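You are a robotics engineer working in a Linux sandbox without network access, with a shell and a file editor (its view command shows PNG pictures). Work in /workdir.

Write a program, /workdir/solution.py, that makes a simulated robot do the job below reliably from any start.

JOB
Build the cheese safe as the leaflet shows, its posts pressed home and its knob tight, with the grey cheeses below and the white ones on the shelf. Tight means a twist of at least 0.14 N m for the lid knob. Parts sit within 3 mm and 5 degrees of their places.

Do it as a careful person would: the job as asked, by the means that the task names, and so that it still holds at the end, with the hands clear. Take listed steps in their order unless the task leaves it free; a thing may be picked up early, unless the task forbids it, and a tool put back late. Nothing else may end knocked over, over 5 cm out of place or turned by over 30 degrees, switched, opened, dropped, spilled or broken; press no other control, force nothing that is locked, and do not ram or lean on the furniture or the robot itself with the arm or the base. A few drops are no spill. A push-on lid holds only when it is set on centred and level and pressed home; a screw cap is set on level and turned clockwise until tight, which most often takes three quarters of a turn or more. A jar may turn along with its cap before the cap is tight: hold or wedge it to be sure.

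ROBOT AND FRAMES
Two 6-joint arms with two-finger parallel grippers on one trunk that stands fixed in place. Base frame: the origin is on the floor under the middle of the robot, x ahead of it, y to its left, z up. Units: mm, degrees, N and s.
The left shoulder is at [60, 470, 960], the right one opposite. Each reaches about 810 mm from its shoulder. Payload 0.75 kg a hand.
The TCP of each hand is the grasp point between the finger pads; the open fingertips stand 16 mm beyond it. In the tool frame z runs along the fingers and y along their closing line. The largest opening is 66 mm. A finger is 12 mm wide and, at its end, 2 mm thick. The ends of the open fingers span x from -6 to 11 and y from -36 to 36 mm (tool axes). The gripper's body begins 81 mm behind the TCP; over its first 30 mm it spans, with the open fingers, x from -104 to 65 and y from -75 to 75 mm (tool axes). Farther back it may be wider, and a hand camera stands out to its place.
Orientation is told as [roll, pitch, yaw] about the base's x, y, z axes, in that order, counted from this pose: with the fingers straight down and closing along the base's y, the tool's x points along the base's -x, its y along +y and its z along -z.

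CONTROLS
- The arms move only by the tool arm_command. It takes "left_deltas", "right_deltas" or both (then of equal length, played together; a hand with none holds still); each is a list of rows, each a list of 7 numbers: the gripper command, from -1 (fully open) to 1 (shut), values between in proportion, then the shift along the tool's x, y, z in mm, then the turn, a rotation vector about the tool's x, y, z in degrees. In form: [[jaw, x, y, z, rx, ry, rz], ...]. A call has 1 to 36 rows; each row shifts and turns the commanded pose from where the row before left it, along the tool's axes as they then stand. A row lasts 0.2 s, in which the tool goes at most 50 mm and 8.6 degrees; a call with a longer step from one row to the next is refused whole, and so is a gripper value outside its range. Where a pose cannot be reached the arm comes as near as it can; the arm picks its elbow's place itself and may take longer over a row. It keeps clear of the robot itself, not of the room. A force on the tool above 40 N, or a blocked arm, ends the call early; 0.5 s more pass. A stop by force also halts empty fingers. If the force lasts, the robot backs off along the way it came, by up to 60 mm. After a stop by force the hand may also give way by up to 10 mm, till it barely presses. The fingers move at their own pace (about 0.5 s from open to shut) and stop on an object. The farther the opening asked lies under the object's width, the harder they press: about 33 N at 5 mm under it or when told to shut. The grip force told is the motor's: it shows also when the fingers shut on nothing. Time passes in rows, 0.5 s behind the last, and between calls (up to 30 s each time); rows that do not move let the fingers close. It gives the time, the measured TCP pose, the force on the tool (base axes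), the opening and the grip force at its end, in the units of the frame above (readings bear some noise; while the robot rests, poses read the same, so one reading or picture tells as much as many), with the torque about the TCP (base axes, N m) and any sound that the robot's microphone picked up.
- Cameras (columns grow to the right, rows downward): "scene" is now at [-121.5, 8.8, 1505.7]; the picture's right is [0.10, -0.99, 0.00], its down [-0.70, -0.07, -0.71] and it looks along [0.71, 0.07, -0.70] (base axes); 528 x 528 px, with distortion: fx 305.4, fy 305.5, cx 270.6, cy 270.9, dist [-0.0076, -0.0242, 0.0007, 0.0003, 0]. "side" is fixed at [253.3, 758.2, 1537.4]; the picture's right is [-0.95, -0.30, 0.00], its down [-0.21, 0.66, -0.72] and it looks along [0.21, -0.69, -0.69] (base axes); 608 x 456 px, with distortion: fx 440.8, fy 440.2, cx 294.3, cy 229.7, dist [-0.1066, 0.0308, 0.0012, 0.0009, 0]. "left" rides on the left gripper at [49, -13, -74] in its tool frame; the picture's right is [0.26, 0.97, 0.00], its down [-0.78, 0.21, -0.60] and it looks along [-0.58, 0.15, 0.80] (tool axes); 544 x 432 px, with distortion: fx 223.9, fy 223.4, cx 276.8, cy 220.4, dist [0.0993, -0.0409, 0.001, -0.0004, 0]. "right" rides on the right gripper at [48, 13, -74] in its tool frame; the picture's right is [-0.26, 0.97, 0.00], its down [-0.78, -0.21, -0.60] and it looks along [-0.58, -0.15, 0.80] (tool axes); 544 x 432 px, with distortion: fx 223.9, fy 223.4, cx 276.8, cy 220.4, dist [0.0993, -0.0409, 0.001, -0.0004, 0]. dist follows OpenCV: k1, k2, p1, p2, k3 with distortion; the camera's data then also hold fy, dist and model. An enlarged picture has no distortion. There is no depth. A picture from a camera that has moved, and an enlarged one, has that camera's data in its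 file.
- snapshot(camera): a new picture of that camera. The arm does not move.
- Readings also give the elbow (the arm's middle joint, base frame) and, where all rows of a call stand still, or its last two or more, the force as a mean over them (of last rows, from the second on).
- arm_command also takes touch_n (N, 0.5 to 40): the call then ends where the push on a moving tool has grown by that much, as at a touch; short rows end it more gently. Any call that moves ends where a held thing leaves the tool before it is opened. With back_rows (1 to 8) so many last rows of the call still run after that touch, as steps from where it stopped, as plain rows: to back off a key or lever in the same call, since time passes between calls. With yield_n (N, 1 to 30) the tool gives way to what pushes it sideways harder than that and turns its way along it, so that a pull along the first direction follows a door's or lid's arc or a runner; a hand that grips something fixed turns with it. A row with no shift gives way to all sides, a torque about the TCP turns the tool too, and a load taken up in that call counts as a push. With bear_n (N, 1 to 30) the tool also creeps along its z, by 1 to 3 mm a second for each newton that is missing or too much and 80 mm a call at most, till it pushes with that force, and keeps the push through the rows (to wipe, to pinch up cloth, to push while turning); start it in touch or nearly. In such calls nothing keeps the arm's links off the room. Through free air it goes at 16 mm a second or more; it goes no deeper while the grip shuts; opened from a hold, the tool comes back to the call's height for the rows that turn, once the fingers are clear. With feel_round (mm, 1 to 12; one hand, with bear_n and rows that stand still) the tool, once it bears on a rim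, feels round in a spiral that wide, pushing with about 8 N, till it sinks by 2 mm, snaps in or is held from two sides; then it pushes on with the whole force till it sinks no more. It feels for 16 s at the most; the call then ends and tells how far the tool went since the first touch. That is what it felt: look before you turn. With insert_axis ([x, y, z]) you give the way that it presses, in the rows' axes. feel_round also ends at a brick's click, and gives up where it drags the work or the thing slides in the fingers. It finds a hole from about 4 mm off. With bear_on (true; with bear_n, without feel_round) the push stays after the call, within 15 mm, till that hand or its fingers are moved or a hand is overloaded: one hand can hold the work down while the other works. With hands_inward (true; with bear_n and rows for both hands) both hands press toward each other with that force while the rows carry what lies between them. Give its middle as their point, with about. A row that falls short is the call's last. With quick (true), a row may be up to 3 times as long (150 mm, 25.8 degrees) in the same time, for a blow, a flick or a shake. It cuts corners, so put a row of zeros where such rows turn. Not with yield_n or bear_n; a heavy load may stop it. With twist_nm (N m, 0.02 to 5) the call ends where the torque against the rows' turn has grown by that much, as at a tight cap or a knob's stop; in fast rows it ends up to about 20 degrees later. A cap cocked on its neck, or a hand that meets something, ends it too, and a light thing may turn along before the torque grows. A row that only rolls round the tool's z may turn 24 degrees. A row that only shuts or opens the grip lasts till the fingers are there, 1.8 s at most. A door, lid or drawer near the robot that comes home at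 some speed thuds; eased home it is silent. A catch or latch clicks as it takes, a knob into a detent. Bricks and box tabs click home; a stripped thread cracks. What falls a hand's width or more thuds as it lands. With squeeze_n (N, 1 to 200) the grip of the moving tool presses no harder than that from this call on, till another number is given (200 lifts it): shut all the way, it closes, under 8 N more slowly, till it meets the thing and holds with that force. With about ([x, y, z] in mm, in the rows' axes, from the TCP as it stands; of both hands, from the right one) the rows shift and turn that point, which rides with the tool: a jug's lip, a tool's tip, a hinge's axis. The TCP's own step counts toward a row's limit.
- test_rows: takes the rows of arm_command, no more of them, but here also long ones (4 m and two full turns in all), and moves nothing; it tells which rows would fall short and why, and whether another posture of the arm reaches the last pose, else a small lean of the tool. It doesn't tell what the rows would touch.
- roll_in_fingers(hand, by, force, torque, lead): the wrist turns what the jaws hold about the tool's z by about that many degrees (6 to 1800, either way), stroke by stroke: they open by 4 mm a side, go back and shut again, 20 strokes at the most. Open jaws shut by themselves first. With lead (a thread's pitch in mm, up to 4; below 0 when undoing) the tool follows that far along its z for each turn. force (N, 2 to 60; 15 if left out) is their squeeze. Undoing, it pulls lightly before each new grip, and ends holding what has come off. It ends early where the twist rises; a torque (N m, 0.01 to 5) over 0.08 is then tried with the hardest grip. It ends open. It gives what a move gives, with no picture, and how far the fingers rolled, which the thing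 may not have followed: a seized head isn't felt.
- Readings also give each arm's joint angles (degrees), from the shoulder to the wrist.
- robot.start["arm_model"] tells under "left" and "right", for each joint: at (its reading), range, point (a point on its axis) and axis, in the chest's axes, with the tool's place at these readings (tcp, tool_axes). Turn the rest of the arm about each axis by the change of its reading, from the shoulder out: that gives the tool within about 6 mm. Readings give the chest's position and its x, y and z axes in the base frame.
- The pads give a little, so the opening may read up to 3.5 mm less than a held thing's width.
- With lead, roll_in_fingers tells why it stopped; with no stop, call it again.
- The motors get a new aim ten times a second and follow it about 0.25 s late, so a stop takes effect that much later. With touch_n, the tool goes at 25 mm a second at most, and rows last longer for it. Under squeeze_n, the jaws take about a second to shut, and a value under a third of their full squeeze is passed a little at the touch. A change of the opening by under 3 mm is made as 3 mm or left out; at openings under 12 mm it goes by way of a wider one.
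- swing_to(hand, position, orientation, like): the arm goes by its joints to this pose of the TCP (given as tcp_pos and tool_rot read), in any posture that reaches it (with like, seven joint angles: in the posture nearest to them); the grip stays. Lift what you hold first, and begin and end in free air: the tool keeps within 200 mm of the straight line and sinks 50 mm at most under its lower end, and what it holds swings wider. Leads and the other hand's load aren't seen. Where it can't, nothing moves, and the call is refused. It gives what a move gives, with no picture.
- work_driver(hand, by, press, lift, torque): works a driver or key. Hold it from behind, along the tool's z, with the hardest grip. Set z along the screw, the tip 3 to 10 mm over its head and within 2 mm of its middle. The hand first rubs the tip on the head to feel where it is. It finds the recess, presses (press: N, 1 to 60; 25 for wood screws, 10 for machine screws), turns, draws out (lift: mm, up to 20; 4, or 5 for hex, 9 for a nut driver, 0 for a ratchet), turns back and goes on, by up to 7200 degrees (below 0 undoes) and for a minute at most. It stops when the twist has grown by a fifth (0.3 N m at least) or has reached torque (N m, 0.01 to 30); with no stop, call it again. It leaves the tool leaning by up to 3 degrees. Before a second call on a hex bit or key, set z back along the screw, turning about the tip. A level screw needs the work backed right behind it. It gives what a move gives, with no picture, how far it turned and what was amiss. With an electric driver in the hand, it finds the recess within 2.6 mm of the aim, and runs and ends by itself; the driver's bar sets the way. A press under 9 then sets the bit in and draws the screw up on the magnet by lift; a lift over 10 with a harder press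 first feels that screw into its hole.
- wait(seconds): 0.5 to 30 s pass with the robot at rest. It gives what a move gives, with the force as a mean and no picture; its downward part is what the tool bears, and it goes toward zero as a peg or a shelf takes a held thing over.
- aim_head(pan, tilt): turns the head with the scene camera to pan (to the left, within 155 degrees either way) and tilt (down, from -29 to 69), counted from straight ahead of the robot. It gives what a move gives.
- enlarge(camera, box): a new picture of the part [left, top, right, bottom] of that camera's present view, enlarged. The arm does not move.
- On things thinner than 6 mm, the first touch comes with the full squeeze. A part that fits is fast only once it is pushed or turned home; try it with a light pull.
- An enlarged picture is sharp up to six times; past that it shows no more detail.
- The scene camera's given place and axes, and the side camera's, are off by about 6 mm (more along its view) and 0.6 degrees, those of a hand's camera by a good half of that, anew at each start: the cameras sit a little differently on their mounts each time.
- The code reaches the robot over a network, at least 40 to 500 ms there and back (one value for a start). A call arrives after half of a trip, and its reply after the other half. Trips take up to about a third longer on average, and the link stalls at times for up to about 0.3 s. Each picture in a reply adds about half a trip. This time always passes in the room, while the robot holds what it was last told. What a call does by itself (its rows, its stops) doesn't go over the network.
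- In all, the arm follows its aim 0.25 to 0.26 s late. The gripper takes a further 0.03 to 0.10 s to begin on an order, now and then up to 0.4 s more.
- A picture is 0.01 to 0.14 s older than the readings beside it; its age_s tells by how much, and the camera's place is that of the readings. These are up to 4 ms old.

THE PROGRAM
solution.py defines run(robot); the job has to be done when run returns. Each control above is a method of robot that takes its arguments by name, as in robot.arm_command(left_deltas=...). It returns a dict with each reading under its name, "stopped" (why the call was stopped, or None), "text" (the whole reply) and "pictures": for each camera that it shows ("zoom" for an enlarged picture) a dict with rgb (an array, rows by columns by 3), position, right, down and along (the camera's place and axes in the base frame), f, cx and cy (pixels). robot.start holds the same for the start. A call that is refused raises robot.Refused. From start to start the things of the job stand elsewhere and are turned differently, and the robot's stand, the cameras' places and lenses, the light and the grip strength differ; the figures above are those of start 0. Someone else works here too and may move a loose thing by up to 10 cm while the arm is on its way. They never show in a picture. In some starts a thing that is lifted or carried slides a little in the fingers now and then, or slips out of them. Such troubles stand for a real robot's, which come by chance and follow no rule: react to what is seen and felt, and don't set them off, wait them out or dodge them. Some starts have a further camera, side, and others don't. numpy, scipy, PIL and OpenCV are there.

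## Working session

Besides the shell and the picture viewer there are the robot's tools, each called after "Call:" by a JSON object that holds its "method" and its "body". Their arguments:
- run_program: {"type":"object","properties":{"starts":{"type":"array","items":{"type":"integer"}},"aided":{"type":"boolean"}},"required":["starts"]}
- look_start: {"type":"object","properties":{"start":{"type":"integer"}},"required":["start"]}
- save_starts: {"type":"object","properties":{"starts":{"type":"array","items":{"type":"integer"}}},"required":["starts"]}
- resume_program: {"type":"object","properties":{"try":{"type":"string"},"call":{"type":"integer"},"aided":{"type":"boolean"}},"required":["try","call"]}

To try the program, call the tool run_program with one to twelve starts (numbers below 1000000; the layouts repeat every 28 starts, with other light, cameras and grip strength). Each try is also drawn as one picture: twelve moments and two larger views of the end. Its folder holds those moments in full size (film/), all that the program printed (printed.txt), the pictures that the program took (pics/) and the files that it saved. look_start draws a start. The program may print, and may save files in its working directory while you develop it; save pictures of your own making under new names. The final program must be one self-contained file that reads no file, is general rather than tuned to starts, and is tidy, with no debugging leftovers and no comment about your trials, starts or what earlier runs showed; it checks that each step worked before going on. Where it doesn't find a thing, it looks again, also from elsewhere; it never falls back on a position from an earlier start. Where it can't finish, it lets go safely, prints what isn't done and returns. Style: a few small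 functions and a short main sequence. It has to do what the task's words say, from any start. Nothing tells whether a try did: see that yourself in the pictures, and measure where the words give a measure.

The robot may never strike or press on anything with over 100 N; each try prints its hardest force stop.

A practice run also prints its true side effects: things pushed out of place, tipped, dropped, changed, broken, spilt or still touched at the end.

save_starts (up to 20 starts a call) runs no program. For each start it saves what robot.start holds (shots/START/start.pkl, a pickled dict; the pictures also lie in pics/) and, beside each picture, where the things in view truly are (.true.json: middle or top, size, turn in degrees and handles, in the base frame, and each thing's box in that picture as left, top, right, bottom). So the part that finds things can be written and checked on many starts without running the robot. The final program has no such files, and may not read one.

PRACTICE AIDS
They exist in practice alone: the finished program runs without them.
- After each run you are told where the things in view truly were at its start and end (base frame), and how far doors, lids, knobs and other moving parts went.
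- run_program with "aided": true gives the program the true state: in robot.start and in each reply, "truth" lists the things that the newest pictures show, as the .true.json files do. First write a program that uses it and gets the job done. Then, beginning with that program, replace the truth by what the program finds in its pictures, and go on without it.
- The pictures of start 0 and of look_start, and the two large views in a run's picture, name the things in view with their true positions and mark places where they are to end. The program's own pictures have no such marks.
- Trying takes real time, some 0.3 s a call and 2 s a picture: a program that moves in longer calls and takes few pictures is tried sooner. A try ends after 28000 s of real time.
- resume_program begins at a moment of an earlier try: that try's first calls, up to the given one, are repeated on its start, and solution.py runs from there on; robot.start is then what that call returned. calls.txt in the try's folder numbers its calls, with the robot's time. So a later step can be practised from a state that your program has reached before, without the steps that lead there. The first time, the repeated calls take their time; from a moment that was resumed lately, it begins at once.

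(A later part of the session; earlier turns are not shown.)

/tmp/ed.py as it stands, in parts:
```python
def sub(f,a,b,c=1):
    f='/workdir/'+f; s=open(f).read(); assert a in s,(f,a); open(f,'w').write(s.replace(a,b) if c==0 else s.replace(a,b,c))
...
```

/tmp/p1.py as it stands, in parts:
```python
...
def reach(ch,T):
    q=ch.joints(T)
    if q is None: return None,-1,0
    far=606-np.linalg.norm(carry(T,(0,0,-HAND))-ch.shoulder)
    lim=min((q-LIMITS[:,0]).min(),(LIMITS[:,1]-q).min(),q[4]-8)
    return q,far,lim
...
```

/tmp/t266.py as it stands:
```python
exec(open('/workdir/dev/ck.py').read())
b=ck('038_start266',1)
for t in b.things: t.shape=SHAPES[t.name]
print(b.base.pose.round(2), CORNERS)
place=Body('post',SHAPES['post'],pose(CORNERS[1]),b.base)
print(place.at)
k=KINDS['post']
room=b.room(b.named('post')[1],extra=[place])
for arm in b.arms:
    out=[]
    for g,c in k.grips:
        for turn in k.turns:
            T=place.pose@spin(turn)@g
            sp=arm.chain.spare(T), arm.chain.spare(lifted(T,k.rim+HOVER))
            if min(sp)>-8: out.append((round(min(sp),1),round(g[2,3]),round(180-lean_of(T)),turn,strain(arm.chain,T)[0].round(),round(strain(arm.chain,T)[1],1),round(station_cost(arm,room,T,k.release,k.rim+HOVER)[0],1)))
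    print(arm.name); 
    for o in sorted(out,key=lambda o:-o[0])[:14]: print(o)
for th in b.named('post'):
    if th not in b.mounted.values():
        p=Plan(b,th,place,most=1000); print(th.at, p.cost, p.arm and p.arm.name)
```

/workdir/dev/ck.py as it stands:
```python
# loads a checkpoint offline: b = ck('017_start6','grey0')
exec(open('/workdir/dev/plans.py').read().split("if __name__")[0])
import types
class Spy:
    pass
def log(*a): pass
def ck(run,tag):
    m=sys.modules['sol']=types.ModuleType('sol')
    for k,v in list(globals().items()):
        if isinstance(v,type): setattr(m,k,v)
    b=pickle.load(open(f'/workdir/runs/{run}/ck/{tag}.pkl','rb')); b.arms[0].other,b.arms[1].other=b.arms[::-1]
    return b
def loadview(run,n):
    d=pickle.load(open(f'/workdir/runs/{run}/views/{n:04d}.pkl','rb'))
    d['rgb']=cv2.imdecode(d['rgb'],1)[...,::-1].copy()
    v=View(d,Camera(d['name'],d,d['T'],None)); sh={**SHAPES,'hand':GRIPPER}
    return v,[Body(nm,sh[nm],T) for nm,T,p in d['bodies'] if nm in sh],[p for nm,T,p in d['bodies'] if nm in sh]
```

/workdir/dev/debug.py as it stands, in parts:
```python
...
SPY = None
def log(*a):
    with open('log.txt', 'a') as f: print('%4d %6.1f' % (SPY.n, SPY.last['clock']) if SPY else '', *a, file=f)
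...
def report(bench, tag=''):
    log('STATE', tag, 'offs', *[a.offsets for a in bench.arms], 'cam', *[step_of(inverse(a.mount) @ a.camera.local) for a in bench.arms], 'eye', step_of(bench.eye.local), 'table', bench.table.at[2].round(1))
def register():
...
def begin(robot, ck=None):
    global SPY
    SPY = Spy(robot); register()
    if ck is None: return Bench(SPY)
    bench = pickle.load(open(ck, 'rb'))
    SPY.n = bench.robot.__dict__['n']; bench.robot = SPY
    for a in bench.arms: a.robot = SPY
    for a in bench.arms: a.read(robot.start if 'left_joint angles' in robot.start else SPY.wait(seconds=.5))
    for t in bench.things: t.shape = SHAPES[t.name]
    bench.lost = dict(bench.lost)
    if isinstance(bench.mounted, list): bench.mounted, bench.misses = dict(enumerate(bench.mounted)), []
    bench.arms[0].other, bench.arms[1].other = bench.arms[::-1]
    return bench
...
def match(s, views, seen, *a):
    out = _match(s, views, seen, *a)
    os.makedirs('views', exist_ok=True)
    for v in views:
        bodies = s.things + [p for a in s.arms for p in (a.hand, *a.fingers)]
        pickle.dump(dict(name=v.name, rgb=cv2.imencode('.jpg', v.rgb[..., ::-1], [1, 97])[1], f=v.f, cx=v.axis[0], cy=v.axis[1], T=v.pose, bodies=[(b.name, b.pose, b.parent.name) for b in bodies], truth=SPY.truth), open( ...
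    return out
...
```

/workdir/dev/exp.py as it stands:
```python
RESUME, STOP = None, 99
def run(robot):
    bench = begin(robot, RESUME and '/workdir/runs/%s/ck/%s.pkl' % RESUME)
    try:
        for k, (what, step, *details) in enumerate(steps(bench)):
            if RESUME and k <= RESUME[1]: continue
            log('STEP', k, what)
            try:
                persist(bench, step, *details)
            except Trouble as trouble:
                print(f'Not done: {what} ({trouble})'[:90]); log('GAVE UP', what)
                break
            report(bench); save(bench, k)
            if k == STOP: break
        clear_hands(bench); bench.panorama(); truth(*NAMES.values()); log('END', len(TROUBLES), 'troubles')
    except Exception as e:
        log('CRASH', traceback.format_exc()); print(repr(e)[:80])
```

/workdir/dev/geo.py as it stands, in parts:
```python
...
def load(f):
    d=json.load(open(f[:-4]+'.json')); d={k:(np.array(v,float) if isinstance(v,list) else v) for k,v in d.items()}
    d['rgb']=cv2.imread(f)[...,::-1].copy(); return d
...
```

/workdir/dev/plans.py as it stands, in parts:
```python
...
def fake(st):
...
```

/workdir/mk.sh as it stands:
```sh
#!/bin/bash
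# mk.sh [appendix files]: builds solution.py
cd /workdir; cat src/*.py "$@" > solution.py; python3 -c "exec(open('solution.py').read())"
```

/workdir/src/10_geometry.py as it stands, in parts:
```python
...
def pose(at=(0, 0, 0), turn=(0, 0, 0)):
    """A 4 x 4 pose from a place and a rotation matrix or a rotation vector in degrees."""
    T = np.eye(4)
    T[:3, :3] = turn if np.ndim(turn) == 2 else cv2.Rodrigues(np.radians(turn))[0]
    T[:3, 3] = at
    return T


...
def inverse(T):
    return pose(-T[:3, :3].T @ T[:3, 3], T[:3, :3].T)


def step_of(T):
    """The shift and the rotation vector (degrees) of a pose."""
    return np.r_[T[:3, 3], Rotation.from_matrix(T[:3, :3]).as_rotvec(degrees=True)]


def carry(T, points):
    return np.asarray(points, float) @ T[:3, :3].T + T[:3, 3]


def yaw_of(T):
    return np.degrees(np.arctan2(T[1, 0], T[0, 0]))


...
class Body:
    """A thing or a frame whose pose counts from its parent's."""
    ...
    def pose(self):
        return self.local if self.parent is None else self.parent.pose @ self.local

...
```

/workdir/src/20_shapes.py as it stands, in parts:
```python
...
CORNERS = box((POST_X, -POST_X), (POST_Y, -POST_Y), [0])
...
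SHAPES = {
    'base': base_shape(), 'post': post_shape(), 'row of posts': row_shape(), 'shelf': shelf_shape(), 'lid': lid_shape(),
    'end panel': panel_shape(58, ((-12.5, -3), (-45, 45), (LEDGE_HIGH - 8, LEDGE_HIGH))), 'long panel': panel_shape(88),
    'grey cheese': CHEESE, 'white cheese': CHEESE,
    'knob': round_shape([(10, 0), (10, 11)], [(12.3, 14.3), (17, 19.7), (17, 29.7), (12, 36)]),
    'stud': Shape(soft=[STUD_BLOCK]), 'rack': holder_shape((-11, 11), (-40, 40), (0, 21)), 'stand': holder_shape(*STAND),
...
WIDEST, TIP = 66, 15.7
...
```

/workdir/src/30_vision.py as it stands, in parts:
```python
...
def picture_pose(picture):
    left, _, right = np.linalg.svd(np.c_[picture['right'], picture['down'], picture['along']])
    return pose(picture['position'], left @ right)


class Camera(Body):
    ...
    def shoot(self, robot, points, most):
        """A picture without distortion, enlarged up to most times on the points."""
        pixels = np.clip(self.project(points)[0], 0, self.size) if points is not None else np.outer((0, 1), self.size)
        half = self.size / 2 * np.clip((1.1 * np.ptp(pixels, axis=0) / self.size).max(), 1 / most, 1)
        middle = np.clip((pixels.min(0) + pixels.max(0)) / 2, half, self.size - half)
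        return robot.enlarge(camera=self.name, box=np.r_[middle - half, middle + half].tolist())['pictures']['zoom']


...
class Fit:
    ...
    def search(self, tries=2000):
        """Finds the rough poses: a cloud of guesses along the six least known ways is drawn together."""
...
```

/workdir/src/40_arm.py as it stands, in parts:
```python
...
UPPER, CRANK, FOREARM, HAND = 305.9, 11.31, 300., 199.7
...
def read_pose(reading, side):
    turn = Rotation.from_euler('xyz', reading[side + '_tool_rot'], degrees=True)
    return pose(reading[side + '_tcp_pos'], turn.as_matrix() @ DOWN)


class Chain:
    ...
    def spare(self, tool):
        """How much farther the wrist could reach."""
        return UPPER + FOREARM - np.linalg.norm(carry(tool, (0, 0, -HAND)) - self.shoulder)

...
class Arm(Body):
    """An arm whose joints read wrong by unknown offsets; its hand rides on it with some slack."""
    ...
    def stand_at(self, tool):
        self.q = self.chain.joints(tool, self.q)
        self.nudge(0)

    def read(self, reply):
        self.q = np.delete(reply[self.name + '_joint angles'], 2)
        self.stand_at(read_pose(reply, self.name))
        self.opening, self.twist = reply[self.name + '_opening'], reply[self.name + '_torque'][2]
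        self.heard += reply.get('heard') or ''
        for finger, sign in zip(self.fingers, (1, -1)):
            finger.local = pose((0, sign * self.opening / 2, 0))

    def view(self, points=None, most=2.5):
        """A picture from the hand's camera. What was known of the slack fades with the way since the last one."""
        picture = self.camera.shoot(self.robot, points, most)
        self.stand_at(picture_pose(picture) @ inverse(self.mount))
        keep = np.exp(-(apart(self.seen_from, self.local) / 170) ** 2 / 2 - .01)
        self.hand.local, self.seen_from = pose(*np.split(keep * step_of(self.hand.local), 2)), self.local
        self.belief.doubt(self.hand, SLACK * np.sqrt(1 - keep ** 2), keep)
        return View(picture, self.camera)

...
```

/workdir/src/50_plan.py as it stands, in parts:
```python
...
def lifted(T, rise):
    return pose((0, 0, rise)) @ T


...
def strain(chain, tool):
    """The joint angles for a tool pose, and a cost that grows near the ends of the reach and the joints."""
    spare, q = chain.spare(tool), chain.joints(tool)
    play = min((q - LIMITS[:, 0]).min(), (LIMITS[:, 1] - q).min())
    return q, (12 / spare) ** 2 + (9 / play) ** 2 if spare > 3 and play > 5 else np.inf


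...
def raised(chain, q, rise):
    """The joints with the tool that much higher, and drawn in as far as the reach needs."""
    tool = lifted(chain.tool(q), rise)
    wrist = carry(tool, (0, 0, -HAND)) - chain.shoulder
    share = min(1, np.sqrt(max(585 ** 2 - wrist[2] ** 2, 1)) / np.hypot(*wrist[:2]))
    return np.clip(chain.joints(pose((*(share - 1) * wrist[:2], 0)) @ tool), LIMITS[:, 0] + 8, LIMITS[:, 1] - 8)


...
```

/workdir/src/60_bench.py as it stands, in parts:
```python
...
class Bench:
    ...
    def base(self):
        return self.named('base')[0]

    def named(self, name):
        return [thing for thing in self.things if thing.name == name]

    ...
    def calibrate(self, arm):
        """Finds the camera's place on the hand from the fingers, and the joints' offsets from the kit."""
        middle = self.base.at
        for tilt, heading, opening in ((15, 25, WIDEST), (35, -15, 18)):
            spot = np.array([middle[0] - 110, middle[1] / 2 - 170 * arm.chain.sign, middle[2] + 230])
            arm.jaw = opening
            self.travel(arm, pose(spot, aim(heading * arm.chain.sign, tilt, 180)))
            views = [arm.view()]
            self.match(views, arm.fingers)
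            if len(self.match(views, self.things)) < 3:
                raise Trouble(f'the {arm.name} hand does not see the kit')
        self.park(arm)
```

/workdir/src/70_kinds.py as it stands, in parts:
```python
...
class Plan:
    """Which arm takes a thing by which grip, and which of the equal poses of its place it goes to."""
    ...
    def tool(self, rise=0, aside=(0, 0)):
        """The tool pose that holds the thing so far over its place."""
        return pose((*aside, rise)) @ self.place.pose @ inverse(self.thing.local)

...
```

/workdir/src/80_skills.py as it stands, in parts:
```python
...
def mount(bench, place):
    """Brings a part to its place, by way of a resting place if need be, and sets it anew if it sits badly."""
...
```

```bash
cd /workdir; cat > /tmp/t.py <<'E'
import pickle,numpy as np,os,re,glob
np.set_printoptions(precision=1,suppress=True,linewidth=200)
for run in sorted(glob.glob('runs/038_start*')):
    L=open(run+'/log.txt').read().split('\n'); step=0; res={}
    for i,l in enumerate(L):
        m=re.search(r'STEP (\d+)',l)
        if m: step=int(m[1])
        if 'settled' in l and 'inch' in L[i-1] and 'fit' in L[i+1]:
            n=int(l.split()[0]); side=L[i-1].split('inch')[1].split()[0]
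            at=np.array([float(x) for x in re.search(r'at \[(.*?)\]',L[i-1])[1].split()])
            f=f'{run}/views/{n+1:04d}.pkl'
            if os.path.exists(f):
                d=pickle.load(open(f,'rb')); h=[T for nm,T,p in d['bodies'] if nm=='hand'][side=='r']
                res.setdefault((step,side),[]).append(h[:3,3]-at)
    print(run)
    print('   ',' '.join('%d%s:%d%s'%(*k,len(v),np.median(v,0)) for k,v in res.items()))
E
python3 /tmp/t.py
```

```text
runs/038_start226
    1l:2[-1.1 -0.3 -0.4] 2r:5[1.  1.4 0.9] 3l:3[-0.9 -1.  -0.3] 4r:6[0.9 1.7 0.7] 5l:1[-0.8 -1.  -0.2] 5r:1[0.8 1.6 0.9] 6l:5[-1.1 -0.3 -0.4] 7l:3[0.1 0.1 0.1] 8l:4[-0.9 -0.8 -0.3] 9r:2[0.3 1.5 0.6] 10l:9[-1.2 -0.9 -0.5] 11l:8[ 0.2 -1.   0.9] 12l:7[ 0.  -1.2  0.2] 14l:2[-0.9 -0.4 -0.4] 15r:3[-0.3  1.   0.6] 16r:2[0.2 1.4 0.2] 17r:2[ 0.5  0.1 -0.6]
runs/038_start251
    1l:7[ 2.1 -0.2  1.1] 2r:7[-1.9  0.6 -1.3] 3l:2[ 1.  -1.6  1.3] 4r:2[-1.6 -0.4 -1.4] 5l:1[ 2.3 -0.4  1.1] 5r:1[-1.7  0.7 -0.9] 6l:10[ 1.3 -1.2  0.5] 7l:7[ 2.2 -0.5  0.7] 7r:3[-0.2  0.9  0.9] 8l:7[2.1 0.2 0.9] 9r:7[-2.7  0.2 -1. ] 10l:48[ 2.3 -0.3  0.9] 11l:3[ 0.7 -0.1 -1. ] 12l:18[ 1.3 -1.2 -0. ] 14l:7[ 1.2 -1.3  1.1] 15r:6[-1.4 -0.7 -1.5] 16r:7[-2.2 -1.  -1. ] 17r:7[-2.  -0.6 -0.9]
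runs/038_start254
    1l:4[0.5 0.7 0.4] 2r:4[ 0.1 -1.4 -0. ] 3l:3[0.4 0.8 0.2] 4r:3[ 0.4 -1.5  0.2] 5l:1[0.5 1.3 0.5] 5r:1[ 0.2 -2.2  0.3] 6l:2[0.3 0.3 0.3] 7l:5[ 0.3  0.2 -0. ] 8l:2[0.3 0.8 0.4] 9r:6[ 0.4 -1.9 -0.2] 10l:3[ 0.5  0.9 -0.1] 11l:3[-0.4  0.2  0.1] 12l:6[0.6 0.6 0. ] 14l:2[0.7 0.5 0.1] 15r:2[ 0.9 -0.6  0.4] 16r:3[ 0.6 -1.3  0.2] 17r:2[ 0.7 -1.5  0.3]
runs/038_start257
    1l:7[ 1.  -1.8  0.3] 2r:7[-1.3  2.5 -0.6] 3l:7[ 1.1 -2.   0.5] 4r:7[-1.1  2.6 -0.7] 5l:1[ 1.1 -2.4  0.3] 5r:1[-1.1  2.6 -0.4] 6l:9[-0.3 -1.7  0.2] 7l:10[ 0.9 -1.8  0.2] 7r:7[0.8 1.2 0.5] 8l:7[ 1.4 -1.3  0.3] 9r:7[-2.1  2.3 -0.6] 10l:9[ 1.  -1.8  0. ] 11l:4[ 1.5 -0.7  0.1] 12l:9[ 0.7 -2.1  0.3] 14l:4[-0.5 -1.5  0.4] 15r:7[-2.1  0.6 -0.9] 16r:4[-2.2  1.2 -0.5] 17r:1[-0.7  2.7  0.6]
runs/038_start260
    1l:4[1.7 0.1 0.8] 2r:4[-1.7  0.  -1.1] 3l:3[ 1.1 -0.8  0.9] 4r:5[-1.6 -0.  -1.1] 5l:1[ 1.9 -0.1  1.2] 5r:1[-1.7  0.7 -1.3] 6l:2[1.1 0.4 0.4] 7l:2[ 1.2 -0.7  0.9] 7r:2[-0.4  0.6  0.8] 8l:3[1.8 0.5 0.7] 9r:6[-1.9 -0.2 -0.7] 10l:10[ 1.9 -0.2  0.6] 11l:3[ 0.6  0.1 -0.4] 12l:5[ 0.4  0.5 -0.1] 14l:4[ 1.2 -0.9  1. ] 15r:9[-1.1 -0.9 -1. ] 16r:6[-1.5 -1.  -0.7] 17r:7[-2.1 -0.2 -0.8]
runs/038_start263
    1l:2[-0.5  0.  -0.5] 2r:4[ 1.4 -0.2  1.1] 3l:2[-0.   0.2 -0.2] 4r:4[ 1.8 -0.5  1.1] 5l:1[-0.   0.2 -0.7] 5r:1[1.8 0.1 1.2] 6l:6[-0.6  0.4 -0.4] 7l:3[0.1 0.2 0. ] 8l:2[-0.5  0.3 -0.2] 9r:5[ 1.9 -0.1  1. ] 10l:3[-0.8  0.1 -0.6] 11l:3[ 0.1 -0.9  0.5] 12l:3[-0.4 -0.4  0.1] 14l:2[-1.1 -0.   0.7] 15r:3[1.5 0.4 0.6] 16r:7[1.6 0.3 0.8] 17r:3[ 0.3 -0.8 -0.2]
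runs/038_start266
    1l:3[ 1.4 -1.4  0.6]
runs/038_start269
    1l:5[-0.  -1.8  0. ] 2r:7[ 0.6  2.4 -0.1] 3l:2[-0.8 -1.2 -0.3] 4r:7[ 0.7  2.3 -0.2] 5l:1[ 0.5 -1.9 -0.2] 5r:1[ 0.2  2.4 -0.4] 6l:2[-0.6 -1.3 -0.6] 7l:2[ 0.4 -0.5 -0.4] 8l:3[ 0.2 -1.2 -0.1] 9r:7[ 0.4  2.3 -0.2] 10l:11[ 0.1 -1.7 -0.4] 11l:5[ 0.8 -1.   0.4] 12l:6[ 0.9 -1.   0.1] 14l:2[-1.  -1.3  0.2] 15r:2[-0.6  1.1  0.1] 16r:7[-0.7  1.6 -0.4] 17r:2[ 0.2  1.6 -0.3]
runs/038_start272
    1l:2[0.2 0.4 0. ] 2r:6[ 2.  -0.6  1. ] 3l:2[-0.7  0.2 -0.5] 4r:7[ 2.1 -0.6  0.9] 5l:1[-0.6 -0.3 -0.3] 5r:1[ 2.1 -0.4  1.3] 6l:10[-0.7 -0.1  0. ] 7l:2[0.3 0.2 0.4] 8l:3[-0.8  0.2 -0. ] 9r:7[ 2.4 -0.2  0.6] 10l:4[-1.  -0.1 -0.3] 11l:8[-0.4 -0.7  1. ] 12l:8[-0.5 -0.8  0.3] 14l:2[-0.6  0.2  0.1] 15r:3[1.6 0.6 1.2] 16r:5[1.8 0.4 0.7] 17r:8[ 1.7 -1.4  0.3]
runs/038_start279
    1l:4[ 0.  -1.4  0.3] 2r:6[0.3 2.  0.2] 3l:3[ 0.2 -1.4  0.1] 4r:3[0.4 1.8 0.3] 5l:1[ 0.4 -1.7  0.2] 5r:1[0.3 1.9 0.2] 6l:8[-0.7 -1.4 -0. ] 7l:3[-0.1 -1.6 -0.2] 7r:3[ 1.   0.8 -0.2] 8l:3[ 0.1 -1.2 -0. ] 9r:3[0.4 1.7 0.1] 10l:9[ 0.1 -1.5 -0.2] 11l:7[ 0.7 -0.8  0.5] 12l:2[-0.9 -0.5 -0.7] 14l:5[-1.  -1.3  0.2] 15r:3[-0.5  1.  -0. ] 16r:3[-0.7  1.5  0. ] 17r:2[-0.4  1.4  0.5]
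```

```bash
cd /workdir; cat > /tmp/t.py <<'E'
exec(open('/workdir/dev/ck.py').read())
import glob,os
for run in ['038_start251','038_start257','038_start260','038_start272','038_start254']:
    b=ck(run,0)
    for a in b.arms:
        print(run,a.name,'mount',a.mount[:3,3].round(2),step_of(a.mount)[3:].round(2))
    st=b.robot.__dict__.get('start')
    print(open(f'runs/{run}/pics/000_left.json').read()[:400])
    last=b.robot.__dict__['last']; print({k:v for k,v in last.items() if k.startswith('left')})
E
python3 /tmp/t.py; ls runs/038_start251/pics | grep -v zoom | head -20; ls runs/038_start251/pics | head -40
```

```text
038_start251 left mount [ 47.49 -12.81 -74.64] [-31.16 -24.02  72.4 ]
038_start251 right mount [ 50.1   13.27 -73.92] [-25.64 -33.38 100.79]
{"position": [260.0, 164.6, 1169.1], "right": [-0.2545, 0.967, 0.0177], "down": [0.7829, 0.1952, 0.5908], "along": [0.5678, 0.1641, -0.8067], "f": 223.9, "cx": 276.8, "cy": 220.4, "fy": 223.4, "dist": [0.0993, -0.0409, 0.001, -0.0004, 0], "model": "radial", "age_s": 0.017}
{'left_tcp_pos': [409.7, 687.0, 1133.4], 'left_tool_rot': [0.4, -24.2, 31.7], 'left_ft_force': [0.3, 1.9, -0.6], 'left_torque': [0.03, 0.03, -0.01], 'left_opening': 18.3, 'left_grasp_force': 0.1, 'left_joint angles': [-31.6, -4.8, 0.0, 84.9, -0.5, 75.7, 0.2], 'left_elbow': [88.9, 488.2, 1264.1]}
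038_start257 left mount [ 48.36 -13.85 -74.69] [-31.12 -23.91  72.45]
038_start257 right mount [ 49.42  14.21 -74.12] [-25.61 -33.36 100.76]
{"position": [325.8, 174.4, 1092.1], "right": [-0.2525, 0.9675, 0.0155], "down": [0.7844, 0.1953, 0.5887], "along": [0.5665, 0.1608, -0.8082], "f": 223.9, "cx": 276.8, "cy": 220.4, "fy": 223.4, "dist": [0.0993, -0.0409, 0.001, -0.0004, 0], "model": "radial", "age_s": 0.043}
{'left_tcp_pos': [404.2, 683.8, 1132.9], 'left_tool_rot': [3.1, -23.0, 28.4], 'left_ft_force': [0.7, -0.5, 0.2], 'left_torque': [0.03, 0.05, 0.0], 'left_opening': 18.4, 'left_grasp_force': 0.1, 'left_joint angles': [-30.8, -5.3, 0.0, 85.3, -2.3, 76.9, -1.6], 'left_elbow': [87.0, 486.1, 1264.0]}
038_start260 left mount [ 47.76 -12.85 -74.56] [-31.14 -23.97  72.39]
038_start260 right mount [ 49.91  13.03 -73.92] [-25.7  -33.39 100.75]
{"position": [215.2, 110.8, 1166.4], "right": [-0.2549, 0.9668, 0.021], "down": [0.7822, 0.1935, 0.5923], "along": [0.5684, 0.1673, -0.8055], "f": 223.9, "cx": 276.8, "cy": 220.4, "fy": 223.4, "dist": [0.0993, -0.0409, 0.001, -0.0004, 0], "model": "radial", "age_s": 0.12}
{'left_tcp_pos': [407.5, 684.7, 1137.0], 'left_tool_rot': [-2.6, -24.9, 32.8], 'left_ft_force': [0.1, 0.6, 0.8], 'left_torque': [-0.01, -0.02, -0.02], 'left_opening': 18.0, 'left_grasp_force': 0.1, 'left_joint angles': [-33.1, -5.7, 0.0, 85.4, 2.8, 75.6, -1.0], 'left_elbow': [84.9, 485.9, 1264.1]}
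038_start272 left mount [ 49.39 -12.73 -74.5 ] [-31.11 -24.04  72.4 ]
038_start272 right mount [ 47.46  12.67 -74.06] [-25.69 -33.47 100.79]
{"position": [261.4, 157.6, 1180.0], "right": [-0.2526, 0.9674, 0.0158], "down": [0.7844, 0.1953, 0.5887], "along": [0.5665, 0.1611, -0.8082], "f": 223.9, "cx": 276.8, "cy": 220.4, "fy": 223.4, "dist": [0.0993, -0.0409, 0.001, -0.0004, 0], "model": "radial", "age_s": 0.051}
{'left_tcp_pos': [411.0, 692.4, 1140.2], 'left_tool_rot': [-0.4, -26.5, 35.3], 'left_ft_force': [1.1, 0.5, 0.9], 'left_torque': [0.03, 0.05, 0.01], 'left_opening': 18.5, 'left_grasp_force': 0.1, 'left_joint angles': [-31.8, -5.3, 0.0, 84.7, -1.2, 74.1, 3.4], 'left_elbow': [86.9, 487.1, 1264.0]}
038_start254 left mount [ 48.45 -12.31 -74.45] [-31.07 -23.95  72.46]
038_start254 right mount [ 48.56  11.98 -74.03] [-25.64 -33.27 100.78]
{"position": [327.1, 171.9, 1091.3], "right": [-0.2538, 0.9671, 0.0188], "down": [0.7862, 0.1949, 0.5865], "along": [0.5635, 0.1636, -0.8097], "f": 223.9, "cx": 276.8, "cy": 220.4, "fy": 223.4, "dist": [0.0993, -0.0409, 0.001, -0.0004, 0], "model": "radial", "age_s": 0.026}
{'left_tcp_pos': [403.4, 692.3, 1134.2], 'left_tool_rot': [4.6, -24.2, 28.3], 'left_ft_force': [0.7, -0.5, -0.2], 'left_torque': [0.04, -0.03, -0.03], 'left_opening': 17.5, 'left_grasp_force': 0.1, 'left_joint angles': [-31.3, -5.4, 0.0, 85.5, -3.4, 75.6, -1.9], 'left_elbow': [87.0, 486.1, 1264.2]}
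000_left.json
000_left.png
000_right.json
000_right.png
000_scene.json
000_scene.png
000_side.json
000_side.png
012_scene.json
012_scene.png
2552_scene.json
2552_scene.png
000_left.json
000_left.png
000_right.json
000_right.png
000_scene.json
000_scene.png
000_side.json
000_side.png
009_zoom.json
009_zoom.png
010_zoom.json
010_zoom.png
011_zoom.json
011_zoom.png
012_scene.json
012_scene.png
019_zoom.json
019_zoom.png
022_zoom.json
022_zoom.png
033_zoom.json
033_zoom.png
036_zoom.json
036_zoom.png
046_zoom.json
046_zoom.png
048_zoom.json
048_zoom.png
052_zoom.json
052_zoom.png
055_zoom.json
055_zoom.png
056_zoom.json
056_zoom.png
067_zoom.json
067_zoom.png
068_zoom.json
068_zoom.png
069_zoom.json
069_zoom.png
```

```bash
cd /workdir; cat > /tmp/t.py <<'E'
import pickle,numpy as np,os,re,glob
np.set_printoptions(precision=2,suppress=True,linewidth=200)
for run in sorted(glob.glob('runs/038_start*')):
    L=open(run+'/log.txt').read().split('\n'); res={}
    for i,l in enumerate(L):
        if 'settled' in l and 'inch' in L[i-1] and 'fit' in L[i+1]:
            n=int(l.split()[0]); side=L[i-1].split('inch')[1].split()[0]
            at=np.array([float(x) for x in re.search(r'at \[(.*?)\]',L[i-1])[1].split()])
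            f=f'{run}/views/{n+1:04d}.pkl'
            if os.path.exists(f):
                d=pickle.load(open(f,'rb')); h=[T for nm,T,p in d['bodies'] if nm=='hand'][side=='r']
                res.setdefault(side,[]).append((h[:3,:3],h[:3,3]-at))
    for s,v in res.items():
        R0=np.diag([-1.,1,-1]); A=np.vstack([R@R0.T-np.eye(3) for R,o in v]); y=np.hstack([o for R,o in v])
        b=np.linalg.lstsq(A,y,rcond=None)[0]; r=(y-A@b).reshape(-1,3)
        print(run[-3:],s,len(v),'b',b,'rms before',np.sqrt((y.reshape(-1,3)**2).mean(0)),'after',np.sqrt((r**2).mean(0)),'median',np.median(abs(r),0))
E
python3 /tmp/t.py; grep -h "STATE" runs/038*/log.txt | awk '$1<32' | cut -c1-230; grep -n "mount\b" src/*.py dev/*.py | grep -v "^dev/ed" | cut -c1-170
```

```text
226 l 44 b [ 0.74  0.46 -0.42] rms before [0.82 0.91 0.56] after [0.25 0.21 0.22] median [0.17 0.16 0.13]
226 r 21 b [-0.7  -0.8   0.01] rms before [0.77 1.39 0.7 ] after [0.18 0.2  0.24] median [0.15 0.14 0.21]
251 l 110 b [-1.03  0.1  -0.65] rms before [1.91 0.78 0.89] after [0.2  0.22 0.52] median [0.12 0.13 0.14]
251 r 40 b [ 1.39 -0.28  0.2 ] rms before [2.04 0.75 1.17] after [0.28 0.3  0.4 ] median [0.14 0.22 0.13]
254 l 31 b [-0.07 -0.5  -0.35] rms before [0.48 0.67 0.3 ] after [0.18 0.24 0.25] median [0.11 0.13 0.16]
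254 r 21 b [ 0.1   0.94 -0.25] rms before [0.58 1.57 0.54] after [0.19 0.26 0.53] median [0.12 0.18 0.19]
257 l 67 b [-0.3   0.89 -0.62] rms before [0.95 1.66 0.35] after [0.26 0.27 0.26] median [0.17 0.19 0.18]
257 r 41 b [ 0.79 -1.28  0.08] rms before [1.61 1.89 0.69] after [0.24 0.2  0.28] median [0.19 0.12 0.14]
260 l 37 b [-0.76 -0.09 -0.73] rms before [1.42 0.67 0.74] after [0.33 0.34 0.31] median [0.15 0.15 0.21]
260 r 40 b [ 1.16 -0.05  0.07] rms before [1.68 0.7  0.98] after [0.42 0.33 0.61] median [0.17 0.13 0.16]
263 l 27 b [ 0.63 -0.12 -0.75] rms before [0.59 0.43 0.49] after [0.31 0.22 0.37] median [0.19 0.12 0.24]
263 r 27 b [-1.08  0.27 -0.09] rms before [1.6  0.43 0.97] after [0.28 0.25 0.39] median [0.23 0.19 0.28]
266 l 3 b [-0.64  0.77 -0.39] rms before [1.26 1.47 0.54] after [0.19 0.17 0.25] median [0.17 0.17 0.08]
269 l 39 b [ 0.22  0.84 -0.6 ] rms before [0.64 1.36 0.36] after [0.21 0.24 0.34] median [0.13 0.15 0.21]
269 r 33 b [-0.26 -1.15  0.09] rms before [0.69 2.06 0.25] after [0.33 0.18 0.38] median [0.16 0.09 0.33]
272 l 42 b [ 0.76 -0.08 -0.64] rms before [0.69 0.58 0.62] after [0.31 0.23 0.27] median [0.16 0.14 0.21]
272 r 37 b [-1.26  0.29 -0.14] rms before [2.   0.74 0.87] after [0.25 0.17 0.28] median [0.17 0.1  0.17]
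279 l 45 b [ 0.17  0.74 -0.51] rms before [0.63 1.27 0.43] after [0.2  0.19 0.39] median [0.16 0.12 0.17]
279 r 24 b [-0.21 -0.96 -0.05] rms before [0.6  1.56 0.31] after [0.23 0.21 0.29] median [0.12 0.1  0.14]
  29  103.2 STATE  offs [-1.3   0.13 -0.17  3.1  -1.01  0.86] [ 0.96 -0.05  0.03 -3.3  -1.06  0.85] cam [ 3.41 -2.52  4.84 -0.02 -0.04 -0.04] [ 1.1   2.21 -4.22  0.24  0.16  0.36] eye [ 1.    0.02 -5.46 -0.27 -0.37  0.13] table 78
  30  113.8 STATE  offs [-0.12 -0.02 -0.02  0.16 -0.37  0.06] [ 0.55 -0.04 -0.02 -1.64 -1.1  -0.47] cam [ 3.08  1.97  2.57  0.14  0.21 -0.05] [ 2.59  2.12  2.81 -0.05  0.14 -0.24] eye [ 0.23  4.72  1.31  0.3   0.04 -0.01] table 78
  29  108.7 STATE  offs [-0.77 -0.05 -0.09  3.25 -0.48  1.61] [ 1.48 -0.06 -0.03 -3.27 -1.02  1.1 ] cam [ 0.88 -2.86  6.09  0.05  0.32 -0.1 ] [ 2.26  5.11 -1.93  0.02 -0.08 -0.38] eye [ 1.85  0.1  -0.63 -0.04 -0.06  0.26] table 78
  29  107.5 STATE  offs [-1.03 -0.23  0.06  3.14 -1.55  1.03] [-0.36  0.28  0.04 -1.85  1.   -1.79] cam [ 2.85 -3.51  3.33 -0.06  0.33  0.2 ] [-2.44 -0.47  3.42  0.13  0.12 -0.1 ] eye [ 3.51 -1.06 -2.03  0.34  0.42  0.53] table 78
  30  121.6 STATE  offs [ 1.19  0.15  0.17 -3.   -0.59  1.14] [-0.67 -0.09 -0.08  1.86 -0.09  0.96] cam [-1.22 -0.48 -0.47  0.15 -0.06  0.37] [-2.24  2.25 -5.3   0.29  0.16 -0.32] eye [ 0.2  -1.43 -5.89  0.52 -0.07 -0.03] table 78
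  29  113.1 STATE  offs [ 1.72  0.11 -0.11 -4.06 -1.96 -1.6 ] [ 0.78 -0.05 -0.04 -2.23 -1.29  0.18] cam [-0.04  2.87 -1.65  0.16 -0.17 -0.05] [-0.23 -2.02 -5.35  0.27 -0.22  0.19] eye [ 0.02  2.52  2.21 -0.15  0.03 -0.2 ] table 78
  29  108.7 STATE  offs [-0.88  0.04  0.06  0.17 -1.87  0.73] [-1.27  0.16 -0.22  1.34 -1.75  3.43] cam [ 1.09  0.43  6.28  0.04  0.4  -0.4 ] [-1.13  3.02  7.52  0.16 -0.08  0.25] eye [ 4.86  0.48  3.6  -0.08  0.08  0.38] table 78
  30  108.9 STATE  offs [-0.81 -0.    0.09  1.56  0.35 -2.13] [-3.87 -0.79 -0.05 10.69 -1.55 -2.56] cam [-1.72  2.66 -0.99 -0.33  0.17 -0.09] [-1.72  4.37 -2.37 -0.14 -0.32 -0.14] eye [ 4.24  3.28  4.74  0.59 -0.18 -0.28] table 78
  30  110.5 STATE  offs [-0.34  0.17  0.01  0.73  1.38 -2.75] [ 1.15 -0.12  0.16 -2.09 -0.02  0.27] cam [-3.14  0.96 -0.8  -0.06  0.09  0.01] [ 2.79 -0.77 -2.02  0.15  0.15 -0.05] eye [-1.06  2.65 -1.56  0.16 -0.19 -0.21] table 78
  29  105.2 STATE  offs [-0.75 -0.09 -0.02  0.22 -0.46 -0.28] [ 0.86 -0.01  0.05 -1.74 -1.3  -0.14] cam [ 5.86  2.36 -3.5  -0.05  0.18  0.2 ] [-3.26 -0.65  8.51  0.22 -0.15 -0.12] eye [ 1.52  1.87  0.75  0.29  0.09 -0.3 ] table 78
src/40_arm.py:96:        self.mount, self.jaw, self.heard = self.camera.local, WIDEST, ''
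src/40_arm.py:142:        self.stand_at(picture_pose(picture) @ inverse(self.mount))
src/60_bench.py:144:            (q, cost), eye = strain(other.chain, spot), (spot @ other.mount)[:3, 3]
src/80_skills.py:174:def mount(bench, place):
src/90_main.py:25:        return name, mount, Body(name, SHAPES[name], local, parent)
dev/debug.py:76:    log('STATE', tag, 'offs', *[a.offsets for a in bench.arms], 'cam', *[step_of(inverse(a.mount) @ a.camera.local) for a in bench.arms], 'eye', step_of(b
dev/sim.py:55:            if step is mount:
```

```bash
cd /workdir; python3 - <<'E'
import sys; sys.path.insert(0,'dev')
from ed import *
sub('src/40_arm.py',"""        self.mount, self.jaw, self.heard = self.camera.local, WIDEST, ''
""","""        self.mount, self.shift, self.jaw, self.heard = self.camera.local, np.eye(4), WIDEST, ''
""")
sub('src/40_arm.py',"""    def view(self, points=None, most=2.5):
""","""    def learn_shift(self):
        \"\"\"The tool's place reads with a steady shift that the camera's lacks; it shows once the hand has turned round.\"\"\"
        first, now = (read_pose(reply, self.name) for reply in (self.robot.start, self.robot.wait(seconds=1)))
        before, after = map(picture_pose, (self.robot.start['pictures'][self.name], self.camera.shoot(self.robot, None, 1)))
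        miss = (inverse(now) @ after - inverse(first) @ before)[:3, 3]
        self.shift = pose(np.linalg.lstsq((first - now)[:3, :3].T, miss, rcond=.2)[0])
        self.mount = inverse(now) @ self.shift @ after

    def view(self, points=None, most=2.5):
""")
sub('src/40_arm.py',"self.stand_at(picture_pose(picture) @ inverse(self.mount))","self.stand_at(self.shift @ picture_pose(picture) @ inverse(self.mount))")
sub('src/60_bench.py',"""            views = [arm.view()]
            self.match(views, arm.fingers)
""","""            if opening == WIDEST:
                arm.learn_shift()
            views = [arm.view()]
            self.match(views, arm.fingers)
""")
sub('src/50_plan.py',"play > 5","play > 2.5")
sub('dev/debug.py',"    for a in bench.arms: a.robot = SPY\n","    for a in bench.arms: a.robot, a.shift = SPY, getattr(a, 'shift', np.eye(4))\n")
sub('dev/debug.py',"'table', bench.table.at[2].round(1))","'table', bench.table.at[2].round(1), 'shift', *[a.shift[:3, 3] for a in bench.arms])")
E
cat dev/ed.py | head -20; for s in 251 254 257 269 272 279; do echo == $s; grep -E "TROUBLE|STEP" runs/038_start$s/log.txt | grep -B1 TROUBLE | grep -v '^--' | cut -c1-170; done; python3 /tmp/t266.py | tail -3
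```

```text
def sub(f,a,b,c=1):
    f='/workdir/'+f; s=open(f).read(); assert a in s,(f,a); open(f,'w').write(s.replace(a,b) if c==0 else s.replace(a,b,c))
def span(f,a,b,new):
    f='/workdir/'+f; s=open(f).read(); i=s.index(a); j=s.index(b,i+1) if b else len(s); open(f,'w').write(s[:i]+new+s[j:])
== 251
1573 2040.3 STEP 12 white cheese
1599 2083.9 TROUBLE there is no clear way @ travel<put_in<mount
1605 2090.6 TROUBLE there is no clear way @ travel<put_in<mount
== 254
1079 1528.0 STEP 18 tightening the knob
1191 1687.5 TROUBLE the hand misses the knob @ pinch_knob<tighten<_run_code<_run_module_as_main
== 257
 554  705.2 STEP 7 grey cheese
 576  747.9 TROUBLE there is no clear way @ travel<put_in<mount
 582  753.9 TROUBLE there is no clear way @ travel<put_in<mount
1184 1408.1 STEP 11 white cheese
1193 1435.6 TROUBLE the white cheese lies otherwise than it seemed @ check_stance<look<grasp<take<mount
1254 1515.4 STEP 12 white cheese
1263 1549.9 TROUBLE the white cheese lies otherwise than it seemed @ check_stance<look<grasp<take<mount
1703 2080.4 STEP 17 knob
1746 2177.5 TROUBLE stopped in row 2 (right hand): it sank and bears again, or is held from two sides; the commanded pose is now the measured one @ heed<drive<set_on_stud
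== 269
 388  533.2 STEP 6 grey cheese
 394  557.0 TROUBLE the grey cheese is not where it was @ miss<look<grasp<take<mount
 446  639.7 STEP 7 grey cheese
 453  665.0 TROUBLE the grey cheese lies otherwise than it seemed @ check_stance<look<grasp<take<mount
== 272
 823 1138.4 STEP 11 white cheese
 845 1179.9 TROUBLE stopped in row 5 (left hand): the held thing left the tool; the commanded pose is now the measured one @ heed<drive<glide<hoist<take
1279 1709.7 STEP 17 knob
1315 1799.5 TROUBLE the knob has slid too far in the fingers @ adapt<put_in<mount
1319 1811.8 TROUBLE the knob has slid too far in the fingers @ adapt<put_in<mount
1436 1957.5 TROUBLE stopped in row 2 (right hand): it sank and bears again, or is held from two sides; the commanded pose is now the measured one @ heed<drive<set_on_stud
== 279
1234 1632.4 STEP 17 knob
1280 1710.7 TROUBLE stopped in row 2 (right hand): it sank and bears again, or is held from two sides; the commanded pose is now the measured one @ heed<drive<set_on_stud
[414.64  -6.7  800.12] 8.69362483410169 right
[415.06  52.94 800.12] 19.451343670188027 right
[415.17 112.96 800.12] 1000 None
```

```bash
cd /workdir; for s in 251 254 263 260; do echo == $s; awk '/STEP 18/,0' runs/038_start$s/log.txt | grep -E "LID|centre_lid" | tail -6 | cut -c1-200; done; awk '/STEP 11/,/STEP 13/' runs/038_start260/log.txt | grep -E "LEFT|TRUE|PLAN" | cut -c1-200
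```

```text
== 251
2404 3135.5 LID [  0.95   2.51 122.01  -0.11   0.05   0.06] [([526.0, 23.0, 805.0], -74.0), ([524.0, 24.0, 961.0], -74.0)]
2421 3161.7 LID [  1.37   1.94 122.    -0.12  -0.06  -0.04] [([526.0, 23.0, 805.0], -74.0), ([525.0, 23.0, 961.0], -74.0)]
2437 3186.3 LID [  0.31   2.31 121.99  -0.12   0.2   -0.11] [([526.0, 23.0, 805.0], -74.0), ([524.0, 24.0, 961.0], -74.0)]
2456 3213.1 LID [  0.61   2.47 121.84  -0.09   0.12  -0.03] [([526.0, 23.0, 805.0], -74.0), ([524.0, 24.0, 961.0], -74.0)]
2471 3231.4 > centre_lid
2473 3231.4 LID [ -1.97   3.12 121.53   0.06   0.09  -0.64] [([525.0, 23.0, 805.0], -74.0), ([523.0, 25.0, 961.0], -74.0)]
== 254
1288 1823.0 LID [ -2.44   2.19 121.71  -0.05  -0.14  -0.15] [([519.0, 48.0, 805.0], -78.0), ([517.0, 49.0, 961.0], -79.0)]
1306 1847.5 LID [ -2.3    1.66 121.62  -0.04  -0.16  -0.25] [([519.0, 48.0, 805.0], -78.0), ([518.0, 49.0, 961.0], -79.0)]
1325 1868.3 > centre_lid
1327 1868.3 LID [ -2.14   1.93 121.68  -0.07  -0.23  -0.42] [([519.0, 48.0, 805.0], -79.0), ([518.0, 49.0, 961.0], -79.0)]
1335 1875.7 LID [ -1.73   0.65 121.31  -0.09  -0.25   0.05] [([519.0, 48.0, 805.0], -79.0), ([521.0, 48.0, 961.0], -79.0)]
1347 1886.1 LID [ -2.22   0.38 121.46  -0.04  -0.18   0.33] [([519.0, 48.0, 805.0], -79.0), ([521.0, 48.0, 961.0], -78.0)]
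== 263
1272 2013.3 LID [ -3.     3.6  121.34   0.15  -0.     0.17] [([523.0, 45.0, 805.0], -77.0), ([521.0, 46.0, 961.0], -78.0)]
1291 2041.2 LID [ -2.74   3.61 121.28   0.18  -0.     0.27] [([523.0, 45.0, 805.0], -77.0), ([521.0, 47.0, 961.0], -78.0)]
1310 2068.9 LID [ -2.82   3.58 121.36   0.14  -0.01   0.09] [([523.0, 45.0, 805.0], -77.0), ([521.0, 47.0, 961.0], -78.0)]
1327 2094.9 LID [ -2.62   3.67 121.34   0.16  -0.05   0.14] [([523.0, 45.0, 805.0], -77.0), ([521.0, 47.0, 961.0], -78.0)]
1343 2116.3 > centre_lid
1345 2116.3 LID [ -3.87   2.75 120.31   0.17   0.43  -0.1 ] [([523.0, 45.0, 805.0], -77.0), ([521.0, 47.0, 961.0], -78.0)]
== 260
1561 2676.3 LID [ -2.27   1.47 121.38  -0.08  -0.2   -0.31] [([520.0, 21.0, 805.0], -76.0), ([519.0, 22.0, 961.0], -76.0)]
1579 2706.3 LID [ -2.13  -0.05 121.49  -0.11  -0.21  -0.61] [([520.0, 21.0, 805.0], -76.0), ([520.0, 20.0, 961.0], -76.0)]
1591 2724.4 > centre_lid
1593 2724.4 LID [  0.55   1.65 121.79  -0.08   0.19  -0.94] [([520.0, 21.0, 805.0], -76.0), ([519.0, 22.0, 961.0], -77.0)]
1601 2734.9 LID [ -2.85  -0.13 121.52  -0.19  -0.07   0.26] [([520.0, 21.0, 805.0], -76.0), ([518.0, 19.0, 961.0], -76.0)]
1611 2747.9 LID [ -3.36   1.85 121.51  -0.14  -0.1    0.55] [([520.0, 21.0, 805.0], -76.0), ([520.0, 21.0, 961.0], -76.0)]
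 786 1406.4 PLAN white cheese left final cost 2.2 grip [ 0.    0.52 23.21] tilt 52 roll 0 head -89 -66 spare 228 63 slide 0
 823 1485.3    TRUE in base [ -0.2 -46.3  93. ] tilt 1 yaw 9.0 | believed [  0.6 -45.3  91. ] | base [522.0, 23.0, 805.0] -76.0 [522.7  24.1 826.7]
 828 1490.7    TRUE in base [  2.2 -44.9  89. ] tilt 1 yaw 9.0 | believed [  3.1 -44.8  88.8] | base [522.0, 23.0, 805.0] -76.0 [522.6  24.1 826.7]
 837 1500.7    TRUE in base [  2.2 -44.9  89. ] tilt 1 yaw 9.0 | believed [  2.3 -44.9  88.8] | base [522.0, 23.0, 805.0] -76.0 [522.6  24.1 826.7]
 842 1507.4 LEFT white cheese [ 1.29 -0.16 -0.    0.    0.   -0.26] sits True
 842 1507.4    TRUE in base [  2.2 -44.9  89. ] tilt 0 yaw 9.0 | believed [  2.8 -44.8  88.6] | base [522.0, 23.0, 805.0] -76.0 [522.8  24.1 826.6]
 842 1507.4 PLAN white cheese left final cost 6.7 grip [ 1.39 -0.51 25.47] tilt 12 roll 0 head -21 -55 spare 136 18 slide 0
 877 1580.7    TRUE in base [ 1.9 44.9 95. ] tilt 2 yaw 22.0 | believed [ 1.7 45.8 94.6] | base [522.0, 23.0, 805.0] -76.0 [522.8  24.2 826.6]
 882 1586.5    TRUE in base [ 2.2 45.8 91. ] tilt 2 yaw 22.0 | believed [ 2.5 46.7 90.4] | base [522.0, 23.0, 805.0] -76.0 [522.9  24.2 826.6]
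 900 1606.6    TRUE in base [ 0.9 45.1 91. ] tilt 2 yaw 23.0 | believed [ 1.2 45.2 90.3] | base [522.0, 23.0, 805.0] -76.0 [522.9  24.2 826.6]
 905 1613.5 LEFT white cheese [-0.12 -0.05  0.01 -0.    0.   -0.03] sits True
 905 1613.5    TRUE in base [ 0.9 45.1 89. ] tilt 0 yaw 22.0 | believed [ 1.  45.  88.8] | base [522.0, 23.0, 805.0] -76.0 [522.9  24.1 826.6]
```

```bash
cd /workdir; python3 - <<'E'
import sys; sys.path.insert(0,'dev')
from ed import *
sub('src/50_plan.py',"""    tool = lifted(chain.tool(q), rise)
    wrist = carry(tool, (0, 0, -HAND)) - chain.shoulder
    share = min(1, np.sqrt(max(585 ** 2 - wrist[2] ** 2, 1)) / np.hypot(*wrist[:2]))
""","""    tool, reach = lifted(chain.tool(q), rise), UPPER + FOREARM - min(chain.spare(chain.tool(q)), 21)
    wrist = carry(tool, (0, 0, -HAND)) - chain.shoulder
    share = min(1, np.sqrt(max(reach ** 2 - wrist[2] ** 2, 1)) / np.hypot(*wrist[:2]))
""")
E
./mk.sh dev/debug.py dev/exp.py; python3 dev/lint.py; nproc; (for l in "27 5" "14 0" "3 18" "12 22"; do python3 dev/sim.py 1,18,0 $l > /tmp/sim_${l// /_}.txt 2>&1 & done; wait); cat /tmp/sim_27_5.txt /tmp/sim_14_0.txt /tmp/sim_3_18.txt /tmp/sim_12_22.txt
```

```text
unused ['run', 'LOG']
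unused attrs ['wrapper', 'worth', 'part', 'call', 'clear']
2
27 y0 27 [0. 0. 0.] | 1 l/1 | 2 r/2 | 3 l/1 | 4 r/1 | 5 [-35,0,14] l/2 r/2 | 6 l/2 | 7 l>/2 l/6 spare=8 | 8 lg7/2 spare=8 | 9 rg-7/3 | 10 l/1 | 11 l/2 | 12 l/5 spare=7 | 13 [-35,-3,17] | 14 lg7/7 spare=7 | 15 rg-23/8 spare=8 | 16 r/3 | 17 r/1 | 18 89s
5 y0 40 [-0. -0. -0.] | 1 l/1 | 2 r/2 | 3 l/1 | 4 r/1 | 5 [-38,10,12] l/2 r/2 | 6 l/2 | 7 l/5 | 8 lg6/2 | 9 rg-7/3 | 10 l/1 | 11 l/2 | 12 l/3 | 13 [-41,10,12] | 14 lg8/7 | 15 rg-7/7 spare=9 | 16 r/3 | 17 r/1 | 18 67s
14 y0 62 [ 0. -0. -0.] | 1 l/1 | 2 r/3 | 3 l/1 | 4 r/2 | 5 [-40,-16,8] l/2 r/2 | 6 l/1 | 7 l/5 | 8 lg6/1 | 9 rg-7/3 | 10 l/1 | 11 l/2 | 12 l/3 | 13 [-42,-18,9] | 14 lg8/7 spare=9 | 15 rg-23/9 spare=8 | 16 r/4 | 17 r/2 | 18 75s
0 y0 80 [ 0. -0.  0.] | 1 l/1 | 2 r/3 | 3 l/1 | 4 r/2 | 5 [-35,0,6] l/2 r/2 | 6 l/1 | 7 l/7 | 8 lg6/1 | 9 rg-7/4 | 10 l/1 | 11 l/2 | 12 l/3 | 13 [-43,0,6] | 14 lg8/8 spare=9 | 15 rg-23/9 spare=8 | 16 r/4 | 17 r/3 | 18 73s
3 y0 40 [ 0. -0.  0.] | 1 l/1 | 2 r/2 | 3 l/1 | 4 r/1 | 5 [-38,10,12] l/2 r/2 | 6 l/2 | 7 l/6 | 8 lg6/2 | 9 rg-7/3 | 10 l/1 | 11 l/2 | 12 l/3 | 13 [-41,10,12] | 14 lg8/7 | 15 rg-7/7 spare=9 | 16 r/3 | 17 r/1 | 18 73s
18 y0 112 [-0. -0.  0.] | 1 l/1 | 2 l/2 | 3 l/1 | 4 l/1 | 5 [-40,-16,-2] l/2 r/3 | 6 l/1 | 7 l/2 | 8 lg6/1 | 9 rg-45/9 | 10 l/1 | 11 l/2 | 12 l/2 | 13 [-43,-18,-3] | 14 lg23/12 spare=9 | 15 rg-38/12 | 16 r/8 spare=6 | 17 r/4 | 18 84s
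12 y0 62 [-0.  0.  0.] | 1 l/1 | 2 r/3 | 3 l/1 | 4 r/2 | 5 [-40,-16,8] l/2 r/2 | 6 l/1 | 7 l/5 | 8 lg6/1 | 9 rg-7/3 | 10 l/1 | 11 l/2 | 12 l/3 | 13 [-42,-18,9] | 14 lg8/7 spare=9 | 15 rg-23/9 spare=8 | 16 r/4 | 17 r/2 | 18 76s
22 y0 -64 [-0. -0. -0.] | 1 l/2 | 2 r/1 | 3 l/2 | 4 r/1 | 5 [-43,6,-8] l/2 r/2 | 6 l/5 | 7 l>/1 r/2 | 8 lg7/3 | 9 rg-6/1 | 10 l/3 | 11 l>/1 r/3 | 12 l>/1 r/3 | 13 [-46,6,-8] | 14 rg-7/7 spare=7 | 15 lg23/9 spare=9 | 16 r/2 | 17 r/1 | 18 92s
```

```bash
cd /workdir; cat > /tmp/t.py <<'E'
exec(open('/workdir/dev/ck.py').read())
seen={}
for st in range(28):
    b=fake(st); seen.setdefault((round(b.base.at[0]),round(b.base.at[1]),round(yaw_of(b.base.pose))),[]).append(st)
print(seen)
for key,sts in seen.items():
    row=[]
    for dx in (8,12,15,18):
        b=fake(sts[0]); b.table.local=pose((dx,0,0))@b.table.local; worst=0
        for c in CORNERS[:2]:
            place=Body('post',SHAPES['post'],pose(c),b.base)
            worst=max(worst,min(Plan(b,t,place,most=60).cost for t in b.named('post')))
        row.append(round(worst))
    print(key,row,flush=True)
E
timeout 500 python3 /tmp/t.py
```

```text
{(560, 80, 0): [0, 12, 14], (560, 130, 0): [1, 18, 19], (560, 30, 0): [2, 3, 4, 5, 7, 8, 9, 10, 11, 13, 15, 17, 20, 21, 23, 24, 25, 26, 27], (560, -20, 0): [6, 16], (560, -70, 0): [22]}
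(560, 80, 0) [4, 5, 7, 10]
(560, 130, 0) [2, 2, 3, 3]
(560, 30, 0) [2, 2, 2, 2]
(560, -20, 0) [2, 2, 2, 2]
(560, -70, 0) [3, 3, 4, 4]
```

```bash
cd /workdir; cp -r src old/src_039
```

```text
(no output)
```

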